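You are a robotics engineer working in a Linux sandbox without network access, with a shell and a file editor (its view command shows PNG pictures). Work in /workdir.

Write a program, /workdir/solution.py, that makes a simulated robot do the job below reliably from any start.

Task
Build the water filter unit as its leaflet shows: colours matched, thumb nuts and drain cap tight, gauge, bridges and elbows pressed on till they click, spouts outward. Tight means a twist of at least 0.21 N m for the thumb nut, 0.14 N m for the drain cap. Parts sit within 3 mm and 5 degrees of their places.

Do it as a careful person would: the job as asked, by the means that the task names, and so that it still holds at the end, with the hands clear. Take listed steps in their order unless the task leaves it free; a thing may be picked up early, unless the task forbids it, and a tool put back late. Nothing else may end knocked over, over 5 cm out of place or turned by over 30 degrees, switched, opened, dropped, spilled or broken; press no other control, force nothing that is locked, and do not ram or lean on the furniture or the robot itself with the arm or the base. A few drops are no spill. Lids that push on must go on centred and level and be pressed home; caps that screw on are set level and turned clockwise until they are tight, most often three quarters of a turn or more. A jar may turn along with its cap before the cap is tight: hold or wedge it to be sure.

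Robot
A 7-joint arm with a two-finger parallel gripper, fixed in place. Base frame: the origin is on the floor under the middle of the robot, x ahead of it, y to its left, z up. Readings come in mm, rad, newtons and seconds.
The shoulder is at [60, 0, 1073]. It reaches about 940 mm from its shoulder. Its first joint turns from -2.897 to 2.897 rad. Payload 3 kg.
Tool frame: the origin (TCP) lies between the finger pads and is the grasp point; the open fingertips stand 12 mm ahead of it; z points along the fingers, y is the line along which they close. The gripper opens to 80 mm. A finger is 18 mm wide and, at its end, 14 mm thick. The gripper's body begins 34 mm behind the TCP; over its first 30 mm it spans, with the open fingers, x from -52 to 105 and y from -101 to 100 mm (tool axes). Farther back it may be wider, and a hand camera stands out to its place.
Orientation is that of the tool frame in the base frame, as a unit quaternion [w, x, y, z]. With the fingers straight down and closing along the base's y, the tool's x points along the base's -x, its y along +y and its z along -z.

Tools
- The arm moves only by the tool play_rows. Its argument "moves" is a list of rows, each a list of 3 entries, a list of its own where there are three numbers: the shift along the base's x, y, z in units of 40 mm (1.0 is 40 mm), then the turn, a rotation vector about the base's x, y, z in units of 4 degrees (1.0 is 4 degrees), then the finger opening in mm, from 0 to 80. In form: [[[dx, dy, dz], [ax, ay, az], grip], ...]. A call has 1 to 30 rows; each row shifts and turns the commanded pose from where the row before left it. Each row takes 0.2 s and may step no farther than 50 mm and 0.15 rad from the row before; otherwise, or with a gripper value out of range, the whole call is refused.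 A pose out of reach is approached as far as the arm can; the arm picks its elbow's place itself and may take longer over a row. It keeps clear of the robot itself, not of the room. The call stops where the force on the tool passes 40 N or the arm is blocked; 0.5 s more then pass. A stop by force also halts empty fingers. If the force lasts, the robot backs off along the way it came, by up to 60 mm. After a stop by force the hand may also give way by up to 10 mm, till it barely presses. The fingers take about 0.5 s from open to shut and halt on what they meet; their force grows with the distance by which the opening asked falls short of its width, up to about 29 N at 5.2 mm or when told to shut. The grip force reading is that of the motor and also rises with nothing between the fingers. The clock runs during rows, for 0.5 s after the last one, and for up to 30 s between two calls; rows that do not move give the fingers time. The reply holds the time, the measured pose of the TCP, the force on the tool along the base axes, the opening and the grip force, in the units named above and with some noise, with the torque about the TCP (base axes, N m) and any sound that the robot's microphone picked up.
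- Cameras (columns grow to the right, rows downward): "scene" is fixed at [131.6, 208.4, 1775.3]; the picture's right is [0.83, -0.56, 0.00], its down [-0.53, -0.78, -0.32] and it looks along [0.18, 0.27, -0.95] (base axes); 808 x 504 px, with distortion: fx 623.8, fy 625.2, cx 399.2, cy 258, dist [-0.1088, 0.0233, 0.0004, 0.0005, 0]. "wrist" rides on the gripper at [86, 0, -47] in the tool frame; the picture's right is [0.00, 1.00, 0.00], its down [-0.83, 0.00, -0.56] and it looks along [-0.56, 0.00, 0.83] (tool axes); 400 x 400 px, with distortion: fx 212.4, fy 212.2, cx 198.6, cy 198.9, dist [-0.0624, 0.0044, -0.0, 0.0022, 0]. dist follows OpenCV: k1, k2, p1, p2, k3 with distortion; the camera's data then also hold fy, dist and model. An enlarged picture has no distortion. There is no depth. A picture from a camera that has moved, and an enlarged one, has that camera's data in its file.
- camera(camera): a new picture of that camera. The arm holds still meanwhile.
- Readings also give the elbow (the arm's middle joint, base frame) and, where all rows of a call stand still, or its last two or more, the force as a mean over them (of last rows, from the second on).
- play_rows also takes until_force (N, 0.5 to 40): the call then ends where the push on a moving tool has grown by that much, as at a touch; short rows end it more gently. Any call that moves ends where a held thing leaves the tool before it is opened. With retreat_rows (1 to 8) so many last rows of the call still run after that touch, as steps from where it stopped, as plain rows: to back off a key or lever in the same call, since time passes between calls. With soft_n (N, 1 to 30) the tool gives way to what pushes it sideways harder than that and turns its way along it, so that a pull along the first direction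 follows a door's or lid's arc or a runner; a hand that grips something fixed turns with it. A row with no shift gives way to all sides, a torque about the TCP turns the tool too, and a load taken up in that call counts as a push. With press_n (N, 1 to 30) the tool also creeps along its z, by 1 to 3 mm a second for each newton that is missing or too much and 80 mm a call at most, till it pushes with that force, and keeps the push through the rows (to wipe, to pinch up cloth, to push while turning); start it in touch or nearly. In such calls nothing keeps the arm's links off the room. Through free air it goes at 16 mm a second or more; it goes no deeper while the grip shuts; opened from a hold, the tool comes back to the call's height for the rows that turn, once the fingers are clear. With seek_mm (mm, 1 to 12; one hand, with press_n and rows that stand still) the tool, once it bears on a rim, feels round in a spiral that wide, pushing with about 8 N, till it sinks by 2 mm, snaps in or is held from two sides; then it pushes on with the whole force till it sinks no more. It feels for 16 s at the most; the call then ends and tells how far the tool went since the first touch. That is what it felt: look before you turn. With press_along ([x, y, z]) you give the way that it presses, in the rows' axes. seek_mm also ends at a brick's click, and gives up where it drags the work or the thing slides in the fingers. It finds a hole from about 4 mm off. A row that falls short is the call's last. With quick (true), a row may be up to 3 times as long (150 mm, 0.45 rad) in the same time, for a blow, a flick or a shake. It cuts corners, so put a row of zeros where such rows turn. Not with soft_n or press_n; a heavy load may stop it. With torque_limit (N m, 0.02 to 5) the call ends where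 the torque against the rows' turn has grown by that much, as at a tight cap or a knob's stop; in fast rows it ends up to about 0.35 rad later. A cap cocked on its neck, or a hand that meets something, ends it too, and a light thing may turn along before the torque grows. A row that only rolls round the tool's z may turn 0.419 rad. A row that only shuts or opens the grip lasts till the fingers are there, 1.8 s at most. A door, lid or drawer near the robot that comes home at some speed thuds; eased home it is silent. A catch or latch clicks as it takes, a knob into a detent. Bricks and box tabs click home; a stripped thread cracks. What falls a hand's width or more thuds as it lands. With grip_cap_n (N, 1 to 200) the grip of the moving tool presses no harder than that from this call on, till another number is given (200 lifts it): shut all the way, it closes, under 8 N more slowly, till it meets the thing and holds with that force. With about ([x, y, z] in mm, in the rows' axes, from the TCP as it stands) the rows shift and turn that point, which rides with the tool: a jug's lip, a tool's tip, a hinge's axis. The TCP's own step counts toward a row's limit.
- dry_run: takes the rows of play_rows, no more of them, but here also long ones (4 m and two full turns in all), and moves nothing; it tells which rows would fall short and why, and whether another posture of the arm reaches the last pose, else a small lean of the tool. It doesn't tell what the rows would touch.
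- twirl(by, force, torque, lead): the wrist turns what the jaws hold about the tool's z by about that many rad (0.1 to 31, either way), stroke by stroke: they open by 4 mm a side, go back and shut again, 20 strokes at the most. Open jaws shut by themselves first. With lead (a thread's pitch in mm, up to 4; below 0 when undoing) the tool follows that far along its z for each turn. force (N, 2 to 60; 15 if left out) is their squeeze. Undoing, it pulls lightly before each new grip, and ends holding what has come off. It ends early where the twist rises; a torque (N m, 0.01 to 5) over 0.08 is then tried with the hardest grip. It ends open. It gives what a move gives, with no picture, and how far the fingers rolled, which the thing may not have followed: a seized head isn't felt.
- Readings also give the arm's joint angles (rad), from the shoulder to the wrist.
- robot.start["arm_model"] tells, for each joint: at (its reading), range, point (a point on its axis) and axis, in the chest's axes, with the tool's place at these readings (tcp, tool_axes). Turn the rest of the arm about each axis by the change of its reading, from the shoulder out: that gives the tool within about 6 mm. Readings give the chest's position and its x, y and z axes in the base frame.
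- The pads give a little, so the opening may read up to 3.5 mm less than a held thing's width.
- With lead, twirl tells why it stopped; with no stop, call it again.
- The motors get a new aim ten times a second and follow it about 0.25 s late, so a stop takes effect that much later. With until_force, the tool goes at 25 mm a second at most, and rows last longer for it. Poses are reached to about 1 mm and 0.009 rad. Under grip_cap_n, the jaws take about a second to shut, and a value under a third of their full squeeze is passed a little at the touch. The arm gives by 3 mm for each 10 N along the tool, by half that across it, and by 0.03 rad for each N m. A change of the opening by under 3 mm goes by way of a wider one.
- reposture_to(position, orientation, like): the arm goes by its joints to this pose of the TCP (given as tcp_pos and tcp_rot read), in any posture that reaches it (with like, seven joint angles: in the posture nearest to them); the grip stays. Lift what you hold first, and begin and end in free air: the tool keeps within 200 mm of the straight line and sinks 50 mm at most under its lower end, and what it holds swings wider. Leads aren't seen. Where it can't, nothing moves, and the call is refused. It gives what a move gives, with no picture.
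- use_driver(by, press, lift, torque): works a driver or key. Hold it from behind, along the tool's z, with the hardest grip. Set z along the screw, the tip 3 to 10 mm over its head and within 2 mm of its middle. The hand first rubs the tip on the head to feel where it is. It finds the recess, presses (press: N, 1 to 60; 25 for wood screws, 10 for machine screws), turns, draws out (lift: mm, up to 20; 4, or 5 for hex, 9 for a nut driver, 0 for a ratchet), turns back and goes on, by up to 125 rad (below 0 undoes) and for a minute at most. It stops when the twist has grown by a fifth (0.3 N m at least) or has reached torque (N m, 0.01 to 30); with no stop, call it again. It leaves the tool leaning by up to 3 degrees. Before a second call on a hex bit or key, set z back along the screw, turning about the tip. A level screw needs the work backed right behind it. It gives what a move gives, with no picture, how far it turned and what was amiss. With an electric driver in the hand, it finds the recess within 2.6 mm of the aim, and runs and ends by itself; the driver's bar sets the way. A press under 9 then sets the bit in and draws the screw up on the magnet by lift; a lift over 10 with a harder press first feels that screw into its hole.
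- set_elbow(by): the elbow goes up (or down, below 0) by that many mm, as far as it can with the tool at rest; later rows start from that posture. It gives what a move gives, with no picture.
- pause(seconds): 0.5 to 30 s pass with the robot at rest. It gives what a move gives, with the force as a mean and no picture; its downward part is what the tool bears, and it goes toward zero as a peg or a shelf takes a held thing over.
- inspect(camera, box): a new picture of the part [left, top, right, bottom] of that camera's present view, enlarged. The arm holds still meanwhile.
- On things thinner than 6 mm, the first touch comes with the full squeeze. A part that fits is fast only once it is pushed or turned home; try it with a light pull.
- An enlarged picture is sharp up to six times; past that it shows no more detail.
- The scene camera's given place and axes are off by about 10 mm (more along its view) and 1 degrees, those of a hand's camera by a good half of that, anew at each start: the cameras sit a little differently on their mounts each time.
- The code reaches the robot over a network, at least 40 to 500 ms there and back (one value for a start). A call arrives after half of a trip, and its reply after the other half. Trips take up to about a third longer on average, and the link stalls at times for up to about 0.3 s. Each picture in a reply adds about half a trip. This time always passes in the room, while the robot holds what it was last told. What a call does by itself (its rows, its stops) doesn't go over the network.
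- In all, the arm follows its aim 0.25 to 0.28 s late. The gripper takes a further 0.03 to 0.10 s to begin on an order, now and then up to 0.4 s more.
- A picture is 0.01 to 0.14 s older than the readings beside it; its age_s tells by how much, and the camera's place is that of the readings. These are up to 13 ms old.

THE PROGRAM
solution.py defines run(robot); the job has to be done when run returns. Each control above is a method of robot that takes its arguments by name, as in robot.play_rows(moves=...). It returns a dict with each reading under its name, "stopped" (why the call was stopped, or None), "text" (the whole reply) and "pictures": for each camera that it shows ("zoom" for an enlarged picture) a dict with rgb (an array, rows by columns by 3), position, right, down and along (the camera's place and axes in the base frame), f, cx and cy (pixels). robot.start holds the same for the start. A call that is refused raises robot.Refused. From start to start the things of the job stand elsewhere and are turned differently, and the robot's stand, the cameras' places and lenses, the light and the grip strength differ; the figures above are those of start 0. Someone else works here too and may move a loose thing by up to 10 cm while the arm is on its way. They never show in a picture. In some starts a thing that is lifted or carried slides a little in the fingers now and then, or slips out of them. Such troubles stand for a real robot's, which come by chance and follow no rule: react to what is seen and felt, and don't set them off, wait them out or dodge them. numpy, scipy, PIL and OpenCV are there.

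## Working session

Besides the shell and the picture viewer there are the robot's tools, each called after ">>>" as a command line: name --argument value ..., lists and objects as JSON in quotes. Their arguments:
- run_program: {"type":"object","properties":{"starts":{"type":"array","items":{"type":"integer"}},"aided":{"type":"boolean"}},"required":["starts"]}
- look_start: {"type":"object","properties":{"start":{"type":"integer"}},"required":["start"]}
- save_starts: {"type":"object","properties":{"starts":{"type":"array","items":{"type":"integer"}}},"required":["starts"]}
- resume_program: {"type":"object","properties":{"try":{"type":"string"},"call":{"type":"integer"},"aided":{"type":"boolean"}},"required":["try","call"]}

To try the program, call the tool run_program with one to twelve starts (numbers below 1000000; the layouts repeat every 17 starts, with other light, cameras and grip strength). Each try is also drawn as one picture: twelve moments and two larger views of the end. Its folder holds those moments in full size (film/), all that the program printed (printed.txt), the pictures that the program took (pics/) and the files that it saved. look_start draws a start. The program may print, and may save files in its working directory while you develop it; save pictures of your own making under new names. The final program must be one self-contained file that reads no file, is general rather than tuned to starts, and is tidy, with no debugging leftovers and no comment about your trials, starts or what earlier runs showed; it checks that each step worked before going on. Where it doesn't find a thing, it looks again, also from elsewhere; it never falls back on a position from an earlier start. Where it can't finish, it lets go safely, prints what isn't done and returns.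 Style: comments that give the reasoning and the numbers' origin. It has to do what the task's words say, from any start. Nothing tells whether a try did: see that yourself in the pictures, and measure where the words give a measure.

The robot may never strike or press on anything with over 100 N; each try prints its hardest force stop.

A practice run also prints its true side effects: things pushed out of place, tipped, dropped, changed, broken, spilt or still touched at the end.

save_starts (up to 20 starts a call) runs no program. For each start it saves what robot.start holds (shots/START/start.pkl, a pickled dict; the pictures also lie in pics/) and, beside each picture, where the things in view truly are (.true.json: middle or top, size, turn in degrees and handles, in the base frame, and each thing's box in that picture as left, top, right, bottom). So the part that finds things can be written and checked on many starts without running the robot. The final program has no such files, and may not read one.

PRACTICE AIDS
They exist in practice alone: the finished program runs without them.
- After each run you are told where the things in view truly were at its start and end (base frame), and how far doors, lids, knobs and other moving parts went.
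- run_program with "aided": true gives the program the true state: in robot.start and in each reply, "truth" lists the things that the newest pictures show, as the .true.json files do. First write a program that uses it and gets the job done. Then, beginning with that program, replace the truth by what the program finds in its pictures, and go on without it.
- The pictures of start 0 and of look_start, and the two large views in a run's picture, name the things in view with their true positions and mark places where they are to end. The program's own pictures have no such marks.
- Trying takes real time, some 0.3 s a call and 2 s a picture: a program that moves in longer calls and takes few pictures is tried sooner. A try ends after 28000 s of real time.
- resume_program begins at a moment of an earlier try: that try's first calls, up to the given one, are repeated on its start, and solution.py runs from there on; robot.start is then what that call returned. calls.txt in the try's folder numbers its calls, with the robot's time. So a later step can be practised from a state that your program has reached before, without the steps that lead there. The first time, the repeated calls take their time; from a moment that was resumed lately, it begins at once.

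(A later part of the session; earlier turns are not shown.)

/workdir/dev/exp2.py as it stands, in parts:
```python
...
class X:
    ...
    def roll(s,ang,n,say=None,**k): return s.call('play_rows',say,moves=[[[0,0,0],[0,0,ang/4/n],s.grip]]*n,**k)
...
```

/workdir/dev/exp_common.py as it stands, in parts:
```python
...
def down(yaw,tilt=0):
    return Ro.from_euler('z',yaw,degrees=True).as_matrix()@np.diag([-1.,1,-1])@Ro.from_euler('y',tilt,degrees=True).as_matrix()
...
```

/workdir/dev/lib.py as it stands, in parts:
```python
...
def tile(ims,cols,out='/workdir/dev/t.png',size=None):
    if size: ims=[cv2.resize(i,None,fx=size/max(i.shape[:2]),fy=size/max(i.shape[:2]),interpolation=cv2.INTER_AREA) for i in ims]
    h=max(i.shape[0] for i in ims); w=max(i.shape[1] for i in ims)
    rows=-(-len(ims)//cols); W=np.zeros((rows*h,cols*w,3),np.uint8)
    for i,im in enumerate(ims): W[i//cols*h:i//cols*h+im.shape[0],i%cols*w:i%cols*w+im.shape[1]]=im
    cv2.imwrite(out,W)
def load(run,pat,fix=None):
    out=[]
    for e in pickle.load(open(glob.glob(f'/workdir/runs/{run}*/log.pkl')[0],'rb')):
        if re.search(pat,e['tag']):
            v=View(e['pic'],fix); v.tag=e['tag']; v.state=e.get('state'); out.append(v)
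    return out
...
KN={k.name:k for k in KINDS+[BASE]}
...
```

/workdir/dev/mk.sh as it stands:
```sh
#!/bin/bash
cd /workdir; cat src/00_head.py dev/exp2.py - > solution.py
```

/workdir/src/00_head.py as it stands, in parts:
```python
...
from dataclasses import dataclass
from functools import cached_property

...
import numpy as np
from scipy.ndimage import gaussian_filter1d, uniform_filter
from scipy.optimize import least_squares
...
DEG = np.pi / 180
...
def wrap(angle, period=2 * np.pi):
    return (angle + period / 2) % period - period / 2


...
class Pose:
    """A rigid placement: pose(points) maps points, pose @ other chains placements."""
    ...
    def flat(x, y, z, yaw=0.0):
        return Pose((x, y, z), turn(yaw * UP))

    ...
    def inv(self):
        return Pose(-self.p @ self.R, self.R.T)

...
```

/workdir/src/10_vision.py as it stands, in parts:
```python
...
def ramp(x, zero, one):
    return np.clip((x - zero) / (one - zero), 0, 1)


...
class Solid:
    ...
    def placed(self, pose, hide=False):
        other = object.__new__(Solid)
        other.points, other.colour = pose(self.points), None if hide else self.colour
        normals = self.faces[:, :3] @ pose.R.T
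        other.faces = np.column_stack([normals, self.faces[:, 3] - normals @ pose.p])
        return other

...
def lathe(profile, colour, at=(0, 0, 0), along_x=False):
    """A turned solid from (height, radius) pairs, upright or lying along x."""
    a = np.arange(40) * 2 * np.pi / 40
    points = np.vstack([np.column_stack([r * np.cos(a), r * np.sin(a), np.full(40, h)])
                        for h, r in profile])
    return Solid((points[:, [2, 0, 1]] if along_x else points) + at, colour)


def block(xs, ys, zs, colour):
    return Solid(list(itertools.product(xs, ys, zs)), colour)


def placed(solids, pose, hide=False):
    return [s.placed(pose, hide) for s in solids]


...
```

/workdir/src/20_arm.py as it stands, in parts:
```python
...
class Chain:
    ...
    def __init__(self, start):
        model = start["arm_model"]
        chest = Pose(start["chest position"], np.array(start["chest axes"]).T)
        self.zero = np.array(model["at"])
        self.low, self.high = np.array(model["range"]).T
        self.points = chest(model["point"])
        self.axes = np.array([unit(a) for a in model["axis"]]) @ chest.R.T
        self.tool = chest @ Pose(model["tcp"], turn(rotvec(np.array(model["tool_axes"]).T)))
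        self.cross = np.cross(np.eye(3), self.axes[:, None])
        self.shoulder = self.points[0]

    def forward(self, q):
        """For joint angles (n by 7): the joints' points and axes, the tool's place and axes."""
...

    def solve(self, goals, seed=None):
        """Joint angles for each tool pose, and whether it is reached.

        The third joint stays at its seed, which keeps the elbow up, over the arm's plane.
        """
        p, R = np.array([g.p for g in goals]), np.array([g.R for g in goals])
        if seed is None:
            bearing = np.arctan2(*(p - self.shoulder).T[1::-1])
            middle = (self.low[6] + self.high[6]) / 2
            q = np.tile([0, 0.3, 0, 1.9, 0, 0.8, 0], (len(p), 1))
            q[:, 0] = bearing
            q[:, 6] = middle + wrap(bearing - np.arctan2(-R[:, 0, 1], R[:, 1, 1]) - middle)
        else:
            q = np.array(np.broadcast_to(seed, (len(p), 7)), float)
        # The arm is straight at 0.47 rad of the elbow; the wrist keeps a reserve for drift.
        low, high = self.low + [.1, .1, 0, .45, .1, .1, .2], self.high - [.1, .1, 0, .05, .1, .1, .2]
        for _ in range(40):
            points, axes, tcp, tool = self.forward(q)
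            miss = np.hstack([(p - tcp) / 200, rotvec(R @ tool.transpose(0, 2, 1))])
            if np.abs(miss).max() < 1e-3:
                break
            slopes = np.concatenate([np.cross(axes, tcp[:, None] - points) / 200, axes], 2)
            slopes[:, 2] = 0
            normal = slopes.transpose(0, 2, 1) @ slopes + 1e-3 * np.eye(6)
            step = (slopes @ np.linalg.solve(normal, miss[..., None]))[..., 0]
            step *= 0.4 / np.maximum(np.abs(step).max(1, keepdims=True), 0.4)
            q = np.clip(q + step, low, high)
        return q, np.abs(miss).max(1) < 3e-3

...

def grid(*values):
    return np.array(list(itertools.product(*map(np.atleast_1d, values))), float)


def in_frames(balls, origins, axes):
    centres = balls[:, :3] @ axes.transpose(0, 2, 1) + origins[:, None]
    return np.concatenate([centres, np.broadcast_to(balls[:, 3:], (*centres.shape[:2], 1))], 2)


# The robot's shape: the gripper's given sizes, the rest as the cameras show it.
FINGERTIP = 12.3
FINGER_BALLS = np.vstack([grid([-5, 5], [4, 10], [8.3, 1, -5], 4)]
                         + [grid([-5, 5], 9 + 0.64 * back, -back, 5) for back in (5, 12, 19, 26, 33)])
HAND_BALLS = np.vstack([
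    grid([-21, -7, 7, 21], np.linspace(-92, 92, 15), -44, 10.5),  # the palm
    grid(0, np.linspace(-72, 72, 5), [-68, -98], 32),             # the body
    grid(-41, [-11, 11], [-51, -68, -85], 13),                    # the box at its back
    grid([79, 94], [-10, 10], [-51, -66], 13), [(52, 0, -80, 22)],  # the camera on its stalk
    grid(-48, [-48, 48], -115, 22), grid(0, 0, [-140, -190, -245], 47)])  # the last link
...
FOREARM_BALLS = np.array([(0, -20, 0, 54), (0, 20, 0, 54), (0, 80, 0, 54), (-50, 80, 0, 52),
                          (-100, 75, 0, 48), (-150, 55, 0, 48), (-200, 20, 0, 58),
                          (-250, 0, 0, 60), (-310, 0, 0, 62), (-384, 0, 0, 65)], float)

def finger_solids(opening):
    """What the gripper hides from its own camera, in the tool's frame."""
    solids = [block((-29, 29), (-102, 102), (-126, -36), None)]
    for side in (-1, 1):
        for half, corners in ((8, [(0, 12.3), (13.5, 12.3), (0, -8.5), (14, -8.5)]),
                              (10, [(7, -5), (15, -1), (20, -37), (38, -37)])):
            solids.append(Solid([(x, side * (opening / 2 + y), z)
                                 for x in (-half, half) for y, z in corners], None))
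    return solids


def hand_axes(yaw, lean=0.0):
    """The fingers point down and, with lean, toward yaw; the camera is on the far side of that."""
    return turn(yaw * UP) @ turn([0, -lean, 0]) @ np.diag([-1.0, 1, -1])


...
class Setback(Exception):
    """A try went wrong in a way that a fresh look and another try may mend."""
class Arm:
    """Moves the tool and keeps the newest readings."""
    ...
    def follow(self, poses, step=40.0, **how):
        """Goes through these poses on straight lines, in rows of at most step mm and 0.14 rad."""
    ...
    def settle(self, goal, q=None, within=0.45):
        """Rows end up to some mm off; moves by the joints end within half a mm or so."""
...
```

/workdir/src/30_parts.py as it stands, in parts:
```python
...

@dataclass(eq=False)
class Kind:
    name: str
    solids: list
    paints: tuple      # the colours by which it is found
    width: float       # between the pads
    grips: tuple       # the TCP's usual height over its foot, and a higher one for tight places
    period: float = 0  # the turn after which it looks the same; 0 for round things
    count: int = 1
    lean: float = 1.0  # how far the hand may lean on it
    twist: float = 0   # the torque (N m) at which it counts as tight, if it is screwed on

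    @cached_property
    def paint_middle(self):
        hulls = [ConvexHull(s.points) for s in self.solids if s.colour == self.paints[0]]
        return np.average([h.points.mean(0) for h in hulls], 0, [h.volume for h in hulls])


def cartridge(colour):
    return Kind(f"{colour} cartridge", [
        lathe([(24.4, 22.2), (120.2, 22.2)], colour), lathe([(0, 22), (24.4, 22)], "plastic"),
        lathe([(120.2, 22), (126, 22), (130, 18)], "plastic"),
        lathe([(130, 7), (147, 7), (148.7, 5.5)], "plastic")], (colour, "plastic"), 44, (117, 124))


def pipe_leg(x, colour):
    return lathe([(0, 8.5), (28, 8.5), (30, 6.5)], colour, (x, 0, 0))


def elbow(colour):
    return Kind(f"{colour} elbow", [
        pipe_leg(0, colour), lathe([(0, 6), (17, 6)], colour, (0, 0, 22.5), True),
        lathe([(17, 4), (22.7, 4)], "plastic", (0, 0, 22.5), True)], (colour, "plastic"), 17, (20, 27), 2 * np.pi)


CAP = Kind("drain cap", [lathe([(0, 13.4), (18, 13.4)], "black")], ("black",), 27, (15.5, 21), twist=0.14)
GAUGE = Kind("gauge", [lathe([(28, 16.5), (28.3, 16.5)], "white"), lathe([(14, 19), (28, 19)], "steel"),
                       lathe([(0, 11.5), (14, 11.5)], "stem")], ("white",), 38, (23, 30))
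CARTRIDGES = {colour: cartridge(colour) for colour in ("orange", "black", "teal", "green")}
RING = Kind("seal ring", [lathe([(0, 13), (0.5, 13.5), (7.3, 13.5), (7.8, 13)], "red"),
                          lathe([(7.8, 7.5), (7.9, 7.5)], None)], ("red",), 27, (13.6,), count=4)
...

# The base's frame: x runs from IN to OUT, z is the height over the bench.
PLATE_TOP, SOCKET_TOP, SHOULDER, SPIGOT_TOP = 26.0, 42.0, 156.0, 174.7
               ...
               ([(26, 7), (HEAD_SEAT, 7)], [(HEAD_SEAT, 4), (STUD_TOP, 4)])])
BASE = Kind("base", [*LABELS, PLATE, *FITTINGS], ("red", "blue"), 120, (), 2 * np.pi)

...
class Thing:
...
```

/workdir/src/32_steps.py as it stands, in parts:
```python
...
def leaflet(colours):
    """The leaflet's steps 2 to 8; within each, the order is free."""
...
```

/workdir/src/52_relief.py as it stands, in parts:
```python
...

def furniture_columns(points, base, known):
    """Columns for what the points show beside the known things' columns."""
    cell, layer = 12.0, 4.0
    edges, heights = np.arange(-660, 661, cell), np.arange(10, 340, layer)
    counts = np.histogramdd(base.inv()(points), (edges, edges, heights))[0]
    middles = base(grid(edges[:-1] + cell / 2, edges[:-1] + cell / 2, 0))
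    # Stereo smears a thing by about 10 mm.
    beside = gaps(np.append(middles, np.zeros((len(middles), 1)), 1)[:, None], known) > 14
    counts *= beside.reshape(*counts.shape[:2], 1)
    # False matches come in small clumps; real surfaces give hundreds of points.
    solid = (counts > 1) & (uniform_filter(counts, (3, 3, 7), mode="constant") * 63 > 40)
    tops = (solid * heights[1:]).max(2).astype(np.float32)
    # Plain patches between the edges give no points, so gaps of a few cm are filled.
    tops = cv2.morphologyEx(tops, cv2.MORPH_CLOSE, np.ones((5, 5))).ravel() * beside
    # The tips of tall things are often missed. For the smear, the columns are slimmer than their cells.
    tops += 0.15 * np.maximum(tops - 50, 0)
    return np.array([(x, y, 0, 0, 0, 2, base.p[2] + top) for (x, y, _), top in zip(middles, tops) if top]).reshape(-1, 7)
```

```bash
cd /workdir && mkdir -p old && cp -r src old/src_v1 && python3 - <<'E'
import re
def sub(f,a,b,n=1):
    s=open(f).read(); assert a in s,(f,a); open(f,'w').write(s.replace(a,b,n))
sub('src/00_head.py','from functools import cached_property','from functools import cached_property, lru_cache')
sub('src/00_head.py','from scipy.ndimage import gaussian_filter1d, uniform_filter','from scipy.ndimage import distance_transform_edt, gaussian_filter1d, map_coordinates, uniform_filter')
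s=open('src/20_arm.py').read()
a=s.index('    def solve('); b=s.index('def grid(')
s=s[:a]+'''    def within_reach(self, p, R):
        """The wrist's centre lies on a circle round the tool's z; can the arm stretch to it?"""
        centre = self.tool.inv()(self.points[5])
        shoulder = np.einsum("ni,nij->nj", self.shoulder - p, R)
        upper, fore = np.linalg.norm(np.diff(self.points[[0, 3, 5]], axis=0), axis=1)
        return np.hypot(np.hypot(*shoulder.T[:2]) - np.hypot(*centre[:2]), shoulder[:, 2] - centre[2]) < upper + fore

    def seeds(self, p, R, swivel):
        """Postures with the elbow up and, for a swivel of 0, over the arm's own plane."""
        q = np.tile([0, 0.5, swivel, 1.6, 0, 0.8, 0], (len(p), 1))
        bearing = np.arctan2(*(p - self.shoulder).T[1::-1])
        q[:, 0] = bearing - 0.4 * swivel
        q[:, 6] = self.middle[6] + wrap(bearing - np.arctan2(-R[:, 0, 1], R[:, 1, 1]) - self.middle[6])
        return q

    def solve(self, p, R, seeds):
        """Joint angles for each place and axes of the tool, and whether they reach it.

        The third joint stays at its seed, which sets the elbow's swivel.
        """
        q = np.array(np.broadcast_to(seeds, (len(p), 7)), float)
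        # The arm is straight at 0.47 rad of the elbow; the wrist keeps a reserve for drift.
        low, high = self.low + [.1, .1, 0, .45, .1, .1, .2], self.high - [.1, .1, 0, .05, .1, .1, .2]
        for _ in range(16):
            points, axes, tcp, tool = self.forward(q)
            spin = R @ tool.transpose(0, 2, 1)
            miss = np.hstack([(p - tcp) / 200, (spin - spin.transpose(0, 2, 1))[:, [2, 0, 1], [1, 2, 0]] / 2])
            if np.abs(miss).max() < 1e-3:
                break
            slopes = np.concatenate([np.cross(axes, tcp[:, None] - points) / 200, axes], 2)
            slopes[:, 2] = 0
            normal = slopes.transpose(0, 2, 1) @ slopes + 1e-3 * np.eye(6)
            step = (slopes @ np.linalg.solve(normal, miss[..., None]))[..., 0]
            step *= 0.4 / np.maximum(np.abs(step).max(1, keepdims=True), 0.4)
            q = np.clip(q + step, low, high)
        return q, (np.abs(miss).max(1) < 3e-3) & (np.trace(spin, axis1=1, axis2=2) > 2)

    def forearm(self, q):
        """Balls that cover the wrist and the forearm in each posture."""
        points, axes, _, _ = self.forward(q)
        wrist = np.stack([axes[:, 4], axes[:, 5], np.cross(axes[:, 4], axes[:, 5])], 2)
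        return in_frames(FOREARM_BALLS, points[:, 5], wrist)


'''+s[b:]
s=s.replace("        self.points = chest(model","        self.middle = (self.low + self.high) / 2\n        self.points = chest(model")
s=s.replace('''def in_frames(balls''','''def stacked(poses):
    return np.array([pose.p for pose in poses]), np.array([pose.R for pose in poses])


def in_frames(balls''')
s=s.replace("# The robot's shape: the gripper's given sizes, the rest as the cameras show it.","# The robot's shape as balls (x, y, z, radius): the gripper's given sizes, the rest as the cameras show it.")
s=s.replace('''def finger_solids(''','''def finger_balls(opening):
    finger = FINGER_BALLS + [0, opening / 2, 0, 0]
    return np.vstack([finger, finger * [1, -1, 1, 1]])


def finger_solids(''')
open('src/20_arm.py','w').write(s)
E
cat > src/40_room.py <<'E'
# ---------------------------------------------------------------- room to move
# Whatever stands on the bench counts as solid from the bench up, so a hand that is clear at
# its lowest point was clear all the way down.

# The least gaps, given how well each is placed, and those beyond which more room counts for nothing.
FINGER_GAPS, HAND_GAPS, ARM_GAPS = (1.5, 8.0), (4.0, 20.0), (10.0, 35.0)


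def strain(gap, limits):
    """0 where there is all the room wanted, 1 where it is barely enough, inf below that."""
    need, want = limits
    return np.where(gap < need, np.inf, ramp(gap, want, need) ** 2)


@lru_cache(256)
def columns_of(kind, pose):
    """A thing as columns with rounded boxes for their plan: x, y, yaw, half sides, rounding, top."""
    rows = []
    for solid in placed(kind.solids, pose):
        plan = solid.points[:, :2].astype(np.float32)
        (x, y), (a, b), angle = cv2.minAreaRect(plan)
        is_round = cv2.contourArea(cv2.convexHull(plan)) < 0.85 * a * b
        r = min(a, b) / 2 * is_round
        rows.append((x, y, angle * DEG, a / 2 - r, b / 2 - r, r, solid.points[:, 2].max()))
    return np.array(rows, np.float32)


def gaps(balls, columns, reach=40.0):
    """For each set of balls (sets by balls by 4), the least distance to a column, up to reach."""
    size = balls[..., 3:] + reach
    low, high = (balls[..., :3] - size).min((0, 1)), (balls[..., :3] + size).max((0, 1))
    span = np.hypot(columns[:, 3:4], columns[:, 4:5]) + columns[:, 5:6]
    near = np.all((columns[:, :2] + span > low[:2]) & (columns[:, :2] - span < high[:2]), 1)
    x, y, yaw, a, b, r, top = columns[near & (columns[:, 6] > low[2])].T
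    balls = balls.astype(np.float32)
    dx, dy, dz = balls[..., :1] - x, balls[..., 1:2] - y, balls[..., 2:3] - top
    u = np.abs(dx * np.cos(yaw) + dy * np.sin(yaw)) - a
    v = np.abs(dy * np.cos(yaw) - dx * np.sin(yaw)) - b
    side = np.hypot(np.maximum(u, 0), np.maximum(v, 0)) + np.minimum(np.maximum(u, v), 0) - r
    gap = np.hypot(np.maximum(side, 0), np.maximum(dz, 0)) + np.minimum(np.maximum(side, dz), 0)
    return np.min(gap - balls[..., 3:], axis=(1, 2), initial=reach)


class Relief:
    """The distance to the furniture, from a map of its heights in a frame on the bench."""

    EDGES, LEVELS = np.arange(-660, 661, 12.0), np.arange(0, 420, 4.0)

    def __init__(self, frame, tops):
        self.frame, self.tops = frame, tops
        self.spacing = np.array([12.0, 12.0, 4.0])
        self.field = distance_transform_edt(tops[..., None] <= self.LEVELS, self.spacing).astype(np.float32)

    def gaps(self, balls):
        first = np.array([self.EDGES[:2].mean(), self.EDGES[:2].mean(), 0])
        where = (self.frame.inv()(balls[..., :3]) - first) / self.spacing
        distance = map_coordinates(self.field, np.moveaxis(where, -1, 0), order=1, mode="nearest")
        return np.min(distance - balls[..., 3], axis=1) - 2
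E
python3 - <<'E'
s=open('/workdir/src/52_relief.py').read()
a=s.index('def furniture_columns')
s=s[:a]+'''def furniture_relief(points, base, known):
    """The relief of what the points show beside the known things' columns."""
    edges, levels = Relief.EDGES, Relief.LEVELS
    counts = np.histogramdd(base.inv()(points), (edges, edges, levels))[0]
    cells = (edges[1:] + edges[:-1]) / 2
    middles = np.append(base(grid(cells, cells, 0)), np.zeros((len(cells) ** 2, 1)), 1)
    # Stereo smears a thing by about 10 mm, and the bench itself by as much in height.
    beside = gaps(middles[:, None], known).reshape(len(cells), -1) > 14
    counts *= beside[..., None] * ((levels[1:] > 12) & (levels[1:] < 340))
    # False matches come in small clumps; real surfaces give hundreds of points.
    solid = (counts > 1) & (uniform_filter(counts, (3, 3, 7), mode="constant") * 63 > 40)
    tops = (solid * levels[1:]).max(2).astype(np.float32)
    tops *= (tops > 60) | (uniform_filter(np.sign(tops), 5) > 0.18)
    # Plain patches between the edges give no points, so gaps of a few cm are filled.
    tops = cv2.morphologyEx(tops, cv2.MORPH_CLOSE, np.ones((5, 5))) * beside
    # The tips of tall things are often missed.
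    return Relief(base, tops + 0.15 * np.maximum(tops - 50, 0))
'''
open('/workdir/src/52_relief.py','w').write(s)
s=open('/workdir/src/30_parts.py').read()
a=s.index('@dataclass(eq=False)\nclass Kind'); b=s.index('# The base\'s frame')
s=s[:a]+'''@dataclass(eq=False)
class Kind:
    name: str
    solids: list
    paints: tuple      # the colours by which it is found
    width: float = 0   # between the pads
    waist: tuple = ()  # from which height to which the pads can bear on it
    grips: tuple = ()  # the TCP's usual height over its foot, and a higher one for tight places
    period: float = 0  # the turn after which it looks the same; 0 for round things
    count: int = 1
    ends: tuple = ()   # the x of its two ends, if it can be taken lengthwise
    twist: float = 0   # the torque (N m) at which it counts as tight, if it is screwed on

    @cached_property
    def paint_middle(self):
        hulls = [ConvexHull(s.points) for s in self.solids if s.colour == self.paints[0]]
        return np.average([h.points.mean(0) for h in hulls], 0, [h.volume for h in hulls])

    @cached_property
    def corners(self):
        points = np.vstack([solid.points for solid in self.solids])
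        return points[ConvexHull(points).vertices]


def cartridge(colour):
    return Kind(f"{colour} cartridge", [
        lathe([(24.4, 22.2), (120.2, 22.2)], colour), lathe([(0, 22), (24.4, 22)], "plastic"),
        lathe([(120.2, 22), (126, 22), (130, 18)], "plastic"),
        lathe([(130, 7), (147, 7), (148.7, 5.5)], "plastic")], (colour, "plastic"), 44, (0, 126), (117, 124))


def pipe_leg(x, colour):
    return lathe([(0, 8.5), (28, 8.5), (30, 6.5)], colour, (x, 0, 0))


def elbow(colour):
    return Kind(f"{colour} elbow", [
        pipe_leg(0, colour), lathe([(0, 6), (17, 6)], colour, (0, 0, 22.5), True),
        lathe([(17, 4), (22.7, 4)], "plastic", (0, 0, 22.5), True)], (colour, "plastic"),
        17, (0, 28), (20, 27), 2 * np.pi, ends=(-8.5, 22.7))


CAP = Kind("drain cap", [lathe([(0, 13.4), (18, 13.4)], "black")], ("black",), 27, (0, 18), (15.5, 21), twist=0.14)
GAUGE = Kind("gauge", [lathe([(28, 16.5), (28.3, 16.5)], "white"), lathe([(14, 19), (28, 19)], "steel"),
                       lathe([(0, 11.5), (14, 11.5)], "stem")], ("white",), 38, (14, 28), (23, 30))
CARTRIDGES = {colour: cartridge(colour) for colour in ("orange", "black", "teal", "green")}
RING = Kind("seal ring", [lathe([(0, 13), (0.5, 13.5), (7.3, 13.5), (7.8, 13)], "red"),
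                          lathe([(7.8, 7.5), (7.9, 7.5)], None)], ("red",), 27, (0, 7.5), (13.6,), count=4)
HEAD = Kind("head", [block((-156, 156), (-21, 21), (0, 22), "white")]
            + [block(xs, (-21, 21), (22, 22.3), colour)
               for xs, colour in (((-124, -106), "red"), ((106, 124), "blue"))]
            + [lathe([(22, 4), (33, 4), (34, 3)], "steel", (x, 0, 0))
               for x in (-96, -72, -40, -16, 16, 40, 72, 96)],
            ("red", "blue", "white"), 42, (0, 22), (18, 25), 2 * np.pi)
NUT = Kind("thumb nut", [lathe([(5.5, 15), (15, 15)], "brass"), lathe([(0, 8), (5.5, 8)], "brass")],
           ("brass",), 30, (5.5, 15), (15, 20), count=2, twist=0.21)
BRIDGE = Kind("bridge", [pipe_leg(-16, "yellow"), pipe_leg(16, "yellow"),
                         lathe([(-16, 7), (16, 7)], "yellow", (0, 0, 22), True)], ("yellow",),
              14, (15, 28), (21, 27), np.pi, 3, (-24.5, 24.5))
ELBOWS = {colour: elbow(colour) for colour in ("red", "blue")}
KINDS = [HEAD, *CARTRIDGES.values(), GAUGE, CAP, BRIDGE, NUT, RING, *ELBOWS.values()]

'''+s[b:]
s=s.replace('("red", "blue"), 120, (), 2 * np.pi)','("red", "blue"), period=2 * np.pi)')
open('/workdir/src/30_parts.py','w').write(s)
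E
cat > src/60_plan.py <<'E'
# ---------------------------------------------------------------- planning

OVERHEAD = 175.0  # at this height the fingertips pass over any loose part, wherever it has got to


class Bench:
    """What is known to stand where."""

    def __init__(self, shoulder):
        # A first guess at the bench's height; the views of the base's labels measure it.
        self.base = Thing(BASE, Pose((0, 0, 740.0)))
        self.loose, self.fitted = [], []
        self.area = None  # a polygon that surely lies on the bench
        # Till the bench is surveyed, all of it counts as being as high as a standing leaflet.
        self.furniture = Relief(self.base.pose, np.full((2, 2), 270))
        self.trunk = np.float32([[*shoulder[:2], 0, 0, 0, 110, shoulder[2] + 60]])

    @property
    def level(self):
        return self.base.pose.p[2]

    def things(self, without=()):
        return [thing for thing in [self.base] + self.fitted + self.loose if thing not in without]

    def columns(self, without=(), extra=()):
        return np.vstack([self.trunk] + [columns_of(thing.kind, thing.pose)
                                         for thing in self.things(without) + list(extra)])

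    def move_base(self, pose):
        shift = pose @ self.base.pose.inv()
        for thing in [self.base] + self.fitted:
            thing.pose = shift @ thing.pose


class Pilot:
    """Chooses postures and paths that keep the robot clear of what is on the bench."""

    def __init__(self, arm, bench):
        self.arm, self.bench, self.chain = arm, bench, arm.chain

    def bearing(self, point):
        return np.arctan2(*(point - self.chain.shoulder)[1::-1])

    def room(self, balls, columns):
        return np.minimum(gaps(balls, columns), self.bench.furniture.gaps(balls))

    def hand_strain(self, p, R, opening, columns):
        fingers, hand = in_frames(finger_balls(opening), p, R), in_frames(HAND_BALLS, p, R)
        # What the fingertips stay above, such as a part's seat, doesn't cramp them.
        tips = (fingers[..., 2] - fingers[..., 3]).min()
        height = (hand[..., 2] - hand[..., 3]).min(1) - self.bench.level
        return (strain(self.room(fingers, columns[columns[:, 6] > tips]), FINGER_GAPS)
                + strain(np.minimum(self.room(hand, columns), height), HAND_GAPS))

    def arm_strain(self, q, columns):
        # A wrist near its stops or a nearly straight elbow leaves little freedom to correct.
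        return (strain(self.room(self.chain.forearm(q), columns), ARM_GAPS) + 0.3 * np.abs(q[:, 2])
                + 0.1 * ((q - self.chain.middle)[:, 6] / 2.5) ** 4 + 0.3 * ramp(q[:, 3], 1.0, 0.5))

    def rate(self, tools, opening, columns):
        """The best posture for each tool pose, and how awkward it is; inf where there is none."""
        p, R = stacked(tools)
        q, (hand, arm) = np.zeros((len(p), 7)), np.full((2, len(p)), np.inf)
        near = self.chain.within_reach(p, R)
        if near.any():
            hand[near] = self.hand_strain(p[near], R[near], opening, columns)
        # The elbow swings aside only where that may get the forearm past something.
        for swivel in (0, -0.4, 0.4, -0.8, 0.8, -1.2, 1.2):
            todo = np.flatnonzero(hand + 0.3 * abs(swivel) + 0.3 < (hand + arm).min() if swivel else hand < np.inf)
            if len(todo):
                postures, reached = self.chain.solve(p[todo], R[todo], self.chain.seeds(p[todo], R[todo], swivel))
                cost = np.where(reached, self.arm_strain(postures, columns), np.inf)
                better = cost < arm[todo]
                q[todo[better]], arm[todo[better]] = postures[better], cost[better]
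        return q, hand + arm

    def route(self, goal, q, load):
        """The lowest way to the goal: straight up, across by the joints and straight down."""
        start, columns = self.arm.pose, self.bench.columns()
        carried = np.vstack([finger_balls(self.arm.width), HAND_BALLS, load])
        for height in np.arange(max(start.p[2], goal.p[2]), self.bench.level + 520, 20):
            tops = [Pose((*pose.p[:2], height), pose.R) for pose in (start, goal)]
            ends, reached = self.chain.solve(*stacked(tops), [self.arm.q, q])
            rows = int(max(np.abs(ends[1] - ends[0]) / [.05, .07, .1, .07, .1, .1, .12])) + 1
            path = np.linspace(*ends, 3 * rows + 1)
            *_, tcp, R = self.chain.forward(path)
            balls = np.concatenate([in_frames(carried, tcp, R), self.chain.forearm(path)], 1)
            lowest = (balls[..., 2] - balls[..., 3]).min() - self.bench.level
            if reached[1] and self.room(balls, columns).min() > 18 and lowest > OVERHEAD - 20:
                return [tops[0], *map(Pose, tcp[3:-1:3], R[3:-1:3]), tops[1]], ends[1]
        raise Setback("no clear way there")

    def travel(self, goal, q, load=np.zeros((0, 4))):
        """Goes to the goal in the posture q; load holds balls for a thing in the hand."""
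        way, posture = self.route(goal, q, load)
        if not (self.arm.follow(way) and self.arm.settle(way[-1], posture, within=4)
                and (way[-1].p[2] < goal.p[2] + 1 or self.arm.follow([goal]))):
            raise Setback("stopped on the way")

    def visit(self, goals):
        """Goes to the first of these poses that has room; False if none has."""
        q, cost = self.rate(goals, self.arm.grip, self.bench.columns())
        for i in np.flatnonzero(cost < 0.5)[:1]:
            self.travel(goals[i], q[i])
            return True
        return False
E
cat > src/62_grips.py <<'E'
# ---------------------------------------------------------------- choosing grips

RELEASE = 9.0  # how much wider than a part the fingers open to let it go, or to take it in a tight place
AWKWARD = 1.3  # from this cost on, a part is better moved to an open place first


@dataclass
class Grip:
    """The tool's pose in a part's frame, the width between the pads and how insecure that is."""
    pose: Pose
    width: float
    cost: float


@dataclass
class Reach:
    """A pose of the tool, the arm's posture there and how awkward that is."""
    tool: Pose = None
    q: np.ndarray = None
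    opening: float = 0
    cost: float = 0


@dataclass
class Move:
    """A way to take a thing to its seat or, with no step, to a free place on the bench."""
    thing: Thing
    grip: Grip = None
    pick: Reach = None
    place: Reach = None
    cost: float = np.inf
    step: Step = None

    @property
    def goal(self):
        return self.place.tool @ self.grip.pose.inv()


def cheapest(options):
    return min(options, key=lambda option: option.cost)


@lru_cache
def spins(period):
    """The turns about its axis after which a part looks the same."""
    return [Pose.flat(0, 0, 0, yaw) for yaw in np.arange(0, 2 * np.pi - 1e-6, period or 10 * DEG)]


@lru_cache
def grips(kind, upright):
    """The ways to hold a standing part, the best first.

    The flat pads keep a part as it stood, so the hand may lean, which lengthens its reach.
    """
    spans = [(0, 0, kind.width)] + ([(np.pi / 2, np.mean(kind.ends), np.ptp(kind.ends))] if kind.ends else [])
    axis, options = grid(0, 0, np.arange(*kind.waist, 0.5)), []
    for lean, height, (yaw, x, width), side, short in itertools.product(
            np.array([0] if upright else [0, -10, 10, -20, 20, -30, 30, -40, -50]) * DEG, kind.grips, spans,
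            (0, np.pi) if kind.period > np.pi else (0,), (0,) if kind.period or upright else (0, 6)):
        # The fingers' lowest corner stays a good mm over the part's foot.
        z = max(height, FINGERTIP * np.cos(lean) + 9 * np.sin(abs(lean)) + 1.3)
        pose = Pose((x - short * np.sign(lean), 0, z), hand_axes(yaw + side, lean))
        # The pads span 18 mm in x and reach from -8 to 12 in z; a long line of touch holds best.
        touch = np.sum(np.all(np.abs(Pose((0, 0, -2))(pose.inv()(axis + [x, 0, 0]))) < [9, 1, 10], 1)) / 2
        if touch > 4.5 and (lean or not short):
            options.append(Grip(pose, width, 0.6 * lean ** 2 + 0.15 * (height > kind.grips[0])
                                + 0.05 * short + 0.4 * bool(yaw) + 0.3 * ramp(touch, 6, 4)))
    return sorted(options, key=lambda grip: grip.cost)


class Planner:
    """Decides which part is moved next, and finds grips with room at both ends of its way."""

    def __init__(self, pilot):
        self.pilot, self.bench = pilot, pilot.bench
        self.checked = set()

    def reach(self, poses, grip, slacks, columns, sweep=0):
        """The least awkward way to hold a part so in one of these poses, with the first slack if it can be.

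        With sweep, so many poses to either side must have room too.
        """
        tools, best = [pose @ grip.pose for pose in poses], Reach(cost=np.inf)
        for rank, slack in enumerate(slacks):
            if best.cost > 0.15 * rank + 0.05:
                q, cost = self.pilot.rate(tools, grip.width + slack, columns)
                cost = 0.15 * rank + np.max([np.roll(cost, by) for by in range(-sweep, sweep + 1)], 0)
                i = cost.argmin()
                best = cheapest([best, Reach(tools[i], q[i], grip.width + slack, cost[i])])
        return best

    def move(self, thing, goals, columns, step=None, limit=np.inf):
        """The best way to bring the thing to one of the goals; its cost is inf if none is under the limit."""
        kind, best = thing.kind, Move(thing)
        screwed = bool(step and kind.twist)
        for grip in grips(kind, screwed or kind is HEAD):
            if grip.cost >= min(best.cost - 0.1, limit):
                break
            pick = self.reach([thing.pose @ spin for spin in spins(kind.period)], grip, (2 * RELEASE, RELEASE), columns)
            if grip.cost + pick.cost < min(best.cost, limit):
                place = self.reach(goals, grip, (RELEASE,), columns, 3 * screwed) if goals else Reach()
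                best = cheapest([best, Move(thing, grip, pick, place, grip.cost + pick.cost + place.cost, step)])
        return best

    def fitting(self, thing, step, columns, limit=np.inf):
        seats = [self.bench.base.pose @ step.seat @ spin for spin in spins(step.kind.period)]
        return self.move(thing, seats, columns, step, limit)

    def later(self, thing, steps, without=(), limit=np.inf):
        """The cost of fitting the thing once its turn has come and the unit has grown."""
        turn_of = {step.kind: n for n, group in enumerate(steps) for step in group}
        n = turn_of[thing.kind]
        step = next(step for step in steps[n] if step.kind is thing.kind)
        gone = [other for other in self.bench.loose if turn_of[other.kind] < n]
        seated = [Thing(s.kind, self.bench.base.pose @ s.seat) for s in sum(steps[:n + (n > 0)], []) if s is not step]
        return self.fitting(thing, step, self.bench.columns([thing, *gone, *without], seated), limit).cost

    def free_places(self, thing):
        """Places on the bench within easy reach, the roomiest first."""
        bench = self.bench
        places = bench.base.pose(grid(np.arange(-400, 400, 15), np.arange(-300, 300, 15), 0))
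        away = np.linalg.norm((places - self.pilot.chain.shoulder)[:, :2], axis=1)
        places = places[(away > 280) & (away < 700)
                        & [cv2.pointPolygonTest(bench.area, tuple(p[:2]), False) > 0 for p in places]]
        balls = np.append(places, np.zeros((len(places), 1)), 1)[:, None]
        columns = bench.columns([thing])
        # The fingers need room from all things, the hand, which is thrice as wide, from tall ones.
        tall = columns[:, 6] > bench.level + (60 if thing.kind.grips[0] < 60 else 0)
        room = np.min([gaps(balls, columns, 90), gaps(balls, columns[tall], 270) / 3 + 10,
                       bench.furniture.gaps(balls)], 0)
        while room.max() > 32:
            place = places[room.argmax()]
            room[np.linalg.norm(places - place, axis=1) < 50] = 0
            yield place

    def aside(self, thing, steps, harm=lambda moved: 0):
        """A move to a free place from which the thing will be easy to fit; harm adds to its cost."""
        kind, best = thing.kind, Move(thing)
        columns = self.bench.columns([thing])
        if kind is HEAD or self.move(thing, None, columns).cost == np.inf:
            return best
        for place in itertools.islice(self.free_places(thing), 8):
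            for yaw in np.arange(0, min(kind.period, np.pi) or 0.1, 30 * DEG) + self.bench.base.pose.yaw:
                moved = Thing(kind, Pose.flat(*place, yaw))
                cost = self.later(moved, steps, [thing], AWKWARD)
                if cost < min(best.cost, AWKWARD):
                    move = self.move(thing, [moved.pose @ spin for spin in spins(min(kind.period, np.pi))], columns)
                    move.cost += cost + harm(moved)
                    best = cheapest([best, move])
                    if move.cost < np.inf and move.cost - move.pick.cost - move.grip.cost < 0.6:
                        return best
        return best

    def unblocking(self, thing, steps):
        """A move that clears away a loose part that keeps the hand from the thing."""
        def cost(without, extra=()):
            return self.move(thing, None, self.bench.columns([thing, *without], extra)).cost

        def reach_of(other):
            return np.linalg.norm(other.pose.p - thing.pose.p) / (1 + other.kind.waist[1] / 60)

        near = sorted((other for other in self.bench.loose if other is not thing and other.kind is not HEAD),
                      key=reach_of)[:5]
        enough = min(cost([]) - 0.6, cost(near) + 0.6)
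        if not cost(near) < enough:
            return Move(thing)
        for blocker in list(near[::-1]):
            if cost([other for other in near if other is not blocker]) < enough:
                near.remove(blocker)
        for blocker in near:
            move = self.aside(blocker, steps, lambda moved: cost(near, [moved]) - cost(near))
            if move.cost < np.inf:
                return move
        return Move(thing)

    def relief(self, thing, steps, cost):
        """A move that gets round fitting the thing at this cost, if there is one."""
        move = self.aside(thing, steps)
        if move.cost == np.inf or move.pick.cost > 1.5:
            clearing = self.unblocking(thing, steps)
            if clearing.cost < np.inf:
                return clearing
        return move if move.cost < np.inf and move.pick.cost < cost - 0.5 else Move(thing)

    def next_move(self, steps):
        """steps holds what remains of the leaflet, in groups."""
        order = [step.kind for step in sum(steps, [])]
        # What the growing unit would shut in is first set down in the open.
        for thing in sorted(set(self.bench.loose) - self.checked, key=lambda t: (order.index(t.kind), *t.pose.p)):
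            cost = self.later(thing, steps)
            move = self.relief(thing, steps, cost) if cost > AWKWARD else Move(thing)
            if move.cost < np.inf:
                return move
            self.checked.add(thing)
        moves = [self.fitting(thing, step, self.bench.columns([thing]))
                 for kind in dict.fromkeys(step.kind for step in steps[0])
                 for step in [next(step for step in steps[0] if step.kind is kind)]
                 for thing in self.bench.loose if thing.kind is kind]
        best = cheapest(moves)
        if best.cost == np.inf:
            best = cheapest([self.relief(move.thing, steps, np.inf) for move in moves])
        return best
E
cat > dev/pl.py <<'E'
exec(open('/workdir/dev/lib.py').read())
import time
class R: 
    def __init__(s,st): s.start=st
def world(s):
    D=pickle.load(open(f'/workdir/dev/lay{s}.pkl','rb'))
    arm=Arm(R(D['start'])); b=Bench(arm.chain.shoulder); K=[Thing(KN[n],Pose(p,Rm)) for n,p,Rm in D['things']]
    b.base=K[0]; b.loose=K[1:]; b.furniture=furniture_relief(np.load(f'/workdir/dev/pts{s}.npy'),K[0].pose,b.columns())
    b.area=cv2.convexHull(np.float32([t.pose.p[:2] for t in K]))
    return b,Planner(Pilot(arm,b))
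if __name__=='__main__':
  for s in map(int,sys.argv[1:]):
    b,P=world(s); out=[]; t=time.time(); steps=leaflet(list(CARTRIDGES)); Bi=b.base.pose.inv()
    for n in range(40):
        if not steps: break
        m=P.next_move(steps); th=m.thing; at='%s(%d,%d)'%(th.kind.name[:7],*Bi(th.pose.p)[:2])
        if m.cost==np.inf:
            out.append('**STUCK '+at); m.step=next(x for x in steps[0] if x.kind is th.kind)
        elif m.cost>1.1 or not m.step: out.append(at+('' if m.step else '>(%d,%d)'%tuple(Bi(m.goal.p)[:2]))+' %.1f+%.1f L%d'%(m.pick.cost,m.place.cost,180-m.pick.tool.tilt/DEG+.5)+(' s%.1f'%m.pick.q[2] if m.pick.q[2] else ''))
        b.loose.remove(th)
        if m.step:
            steps[0].remove(m.step); b.fitted.append(Thing(th.kind,b.base.pose@m.step.seat)); steps=[g for g in steps if g]
        else: b.loose.append(Thing(th.kind,m.goal))
    print(s,'%.0fs'%(time.time()-t),*out,sep='; ',flush=True)
E
export OMP_NUM_THREADS=1; (timeout 500 python3 dev/pl.py 0 1 2 3 4 5 6 7 8 > /tmp/a.txt 2>&1 &  timeout 500 python3 dev/pl.py 9 10 11 12 13 14 15 16 > /tmp/b.txt 2>&1; wait); cat /tmp/a.txt /tmp/b.txt
```

```text
0; 31s; thumb n(92,122)>(-264,45) 0.0+0.1 L20; bridge(-74,144)>(184,-104) 0.5+0.1 L20 s0.4; bridge(20,142)>(-159,-194) 0.0+0.0 L0; **STUCK seal ri(-177,131); **STUCK seal ri(-222,117); head(-34,-116) 1.1+0.0 L0
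1; 18s; thumb n(178,158)>(-69,-195) 0.4+0.1 L20; thumb n(228,234)>(140,-120) 0.2+0.1 L20; **STUCK seal ri(-172,110); head(-73,-112) 1.6+0.0 L0
2; 80s; drain c(5,101)>(-69,-195) 1.1+0.0 L10 s0.4; thumb n(197,-2)>(-160,-105) 1.2+0.1 L10; teal ca(252,82)>(-85,135) 0.0+0.0 L0; thumb n(214,144)>(260,0) 1.2+0.2 L20 s-0.4; **STUCK gauge(227,234)
3; 25s; thumb n(268,99)>(-70,-195) 0.3+0.0 L20
4; 114s; orange (229,89)>(-295,-75) 0.0+0.0 L0; thumb n(293,136)>(-265,30) 1.6+0.4 L20 s-0.4; bridge(-86,130)>(-190,-105) 0.4+0.0 L10; **STUCK blue el(163,142)
5; 26s; thumb n(61,131)>(-100,-179) 0.3+0.0 L20 s0.4; bridge(-16,140)>(-160,-165) 0.6+0.2 L20 s1.2; orange (261,103)>(245,-149) 0.2+0.0 L30; head(-29,-106) 1.5+0.0 L0; **STUCK thumb n(159,100)
6; 20s; bridge(-220,-80)>(-145,-210) 0.2+0.0 L40; teal ca(198,118)>(-265,-105) 0.0+0.0 L0; blue el(187,47)>(245,165) 1.0+0.3 L20 s0.8; orange (43,141) 0.5+0.6 L10; **STUCK seal ri(-56,131); **STUCK seal ri(-107,136)
9; 72s; teal ca(242,-17)>(65,-209) 0.0+0.0 L0; **STUCK thumb n(102,95); **STUCK thumb n(211,150)
10; 86s; drain c(194,180)>(-264,-60) 1.7+0.4 L50 s-0.4; thumb n(215,7)>(-100,-180) 0.5+0.0 L0 s0.4; bridge(-310,54)>(-310,-15) 1.0+0.2 L10; **STUCK teal ca(219,252); **STUCK head(-39,-107); **STUCK red elb(102,98)
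11; 32s; drain c(-96,162)>(49,-195) 0.2+0.0 L30 s0.4; orange (131,108)>(155,135) 0.0+0.0 L0; bridge(49,121)>(215,-90) 0.2+0.0 L10 s-0.4; **STUCK seal ri(-194,133)
12; 28s; drain c(96,132)>(-279,-14) 1.2+0.0 L10 s-0.4; thumb n(-60,126)>(5,-209) 0.7+0.0 L20 s0.8; blue el(28,120)>(140,-194) 0.2+0.0 L0; **STUCK seal ri(-108,101); head(-15,-109) 1.1+0.0 L0; bridge(-298,102)>(5,-209) 0.0+0.0 L0
13; 31s; drain c(228,92)>(-175,-210) 0.3+0.0 L40; seal ri(-32,104)>(-25,-210) 0.6+0.0 L0 s0.4
14; 32s; drain c(6,117)>(-250,0) 0.7+0.0 L10; thumb n(137,108)>(19,-195) 1.1+0.1 L10 s-0.8; blue el(229,-16)>(-220,-45) 0.4+0.2 L10 s0.4
15; 22s; thumb n(248,43)>(260,-74) 0.1+0.0 L30; thumb n(215,-17)>(-204,-60) 0.1+0.0 L0; **STUCK blue el(245,96)
16; 13s; blue el(278,5)>(-40,-194) 0.5+0.0 L10; **STUCK seal ri(-263,186); **STUCK seal ri(-56,102)
```

```bash
cd /workdir && export OMP_NUM_THREADS=1 && sed -i 's/if touch > 4.5 and/if touch >= 4 and/' src/62_grips.py && timeout 300 python3 -m cProfile -s tottime dev/pl.py 0 | head -24 | cut -c1-200
```

```text
0; 42s; seal ri(-222,117)>(-264,45) 0.6+0.0 L10 s-1.2; thumb n(92,122)>(184,-104) 0.0+0.0 L20; bridge(-74,144)>(-159,-194) 0.4+0.0 L20 s0.4; bridge(20,142)>(-219,-179) 0.0+0.3 L0; seal ri(-177,131) 1.
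         10344356 function calls (10322565 primitive calls) in 43.490 seconds

   Ordered by: internal time

   ncalls  tottime  percall  cumtime  percall filename:lineno(function)
    29352    9.777    0.000   13.984    0.000 20_arm.py:18(forward)
    13108    5.637    0.000    6.753    0.001 40_room.py:28(gaps)
     3289    3.349    0.001   22.644    0.007 20_arm.py:46(solve)
   203039    1.644    0.000    1.644    0.000 {method 'reduce' of 'numpy.ufunc' objects}
    26708    1.374    0.000    3.714    0.000 numeric.py:1556(cross)
   258661    1.223    0.000    1.686    0.000 _twodim_base_impl.py:176(eye)
    61993    1.214    0.000    1.368    0.000 shape_base.py:380(stack)
   191663    1.045    0.000    1.550    0.000 numeric.py:1420(normalize_axis_tuple)
    45736    0.860    0.000    1.187    0.000 _stride_tricks_impl.py:340(_broadcast_to)
    13101    0.843    0.000    0.843    0.000 {built-in method scipy.ndimage._nd_image.geometric_transform}
    23418    0.781    0.000    1.533    0.000 _linalg.py:382(solve)
    93335    0.763    0.000    2.604    0.000 numeric.py:1482(moveaxis)
     4921    0.685    0.000   40.085    0.008 60_plan.py:60(rate)
    13101    0.630    0.000    4.119    0.000 40_room.py:54(gaps)
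    66835    0.545    0.000    0.575    0.000 00_head.py:48(__call__)
    13095    0.527    0.000    0.885    0.000 20_arm.py:83(in_frames)
   306469    0.439    0.000    0.439    0.000 {built-in method numpy.zeros}
   207809    0.353    0.000    0.353    0.000 {built-in method numpy.array}
```

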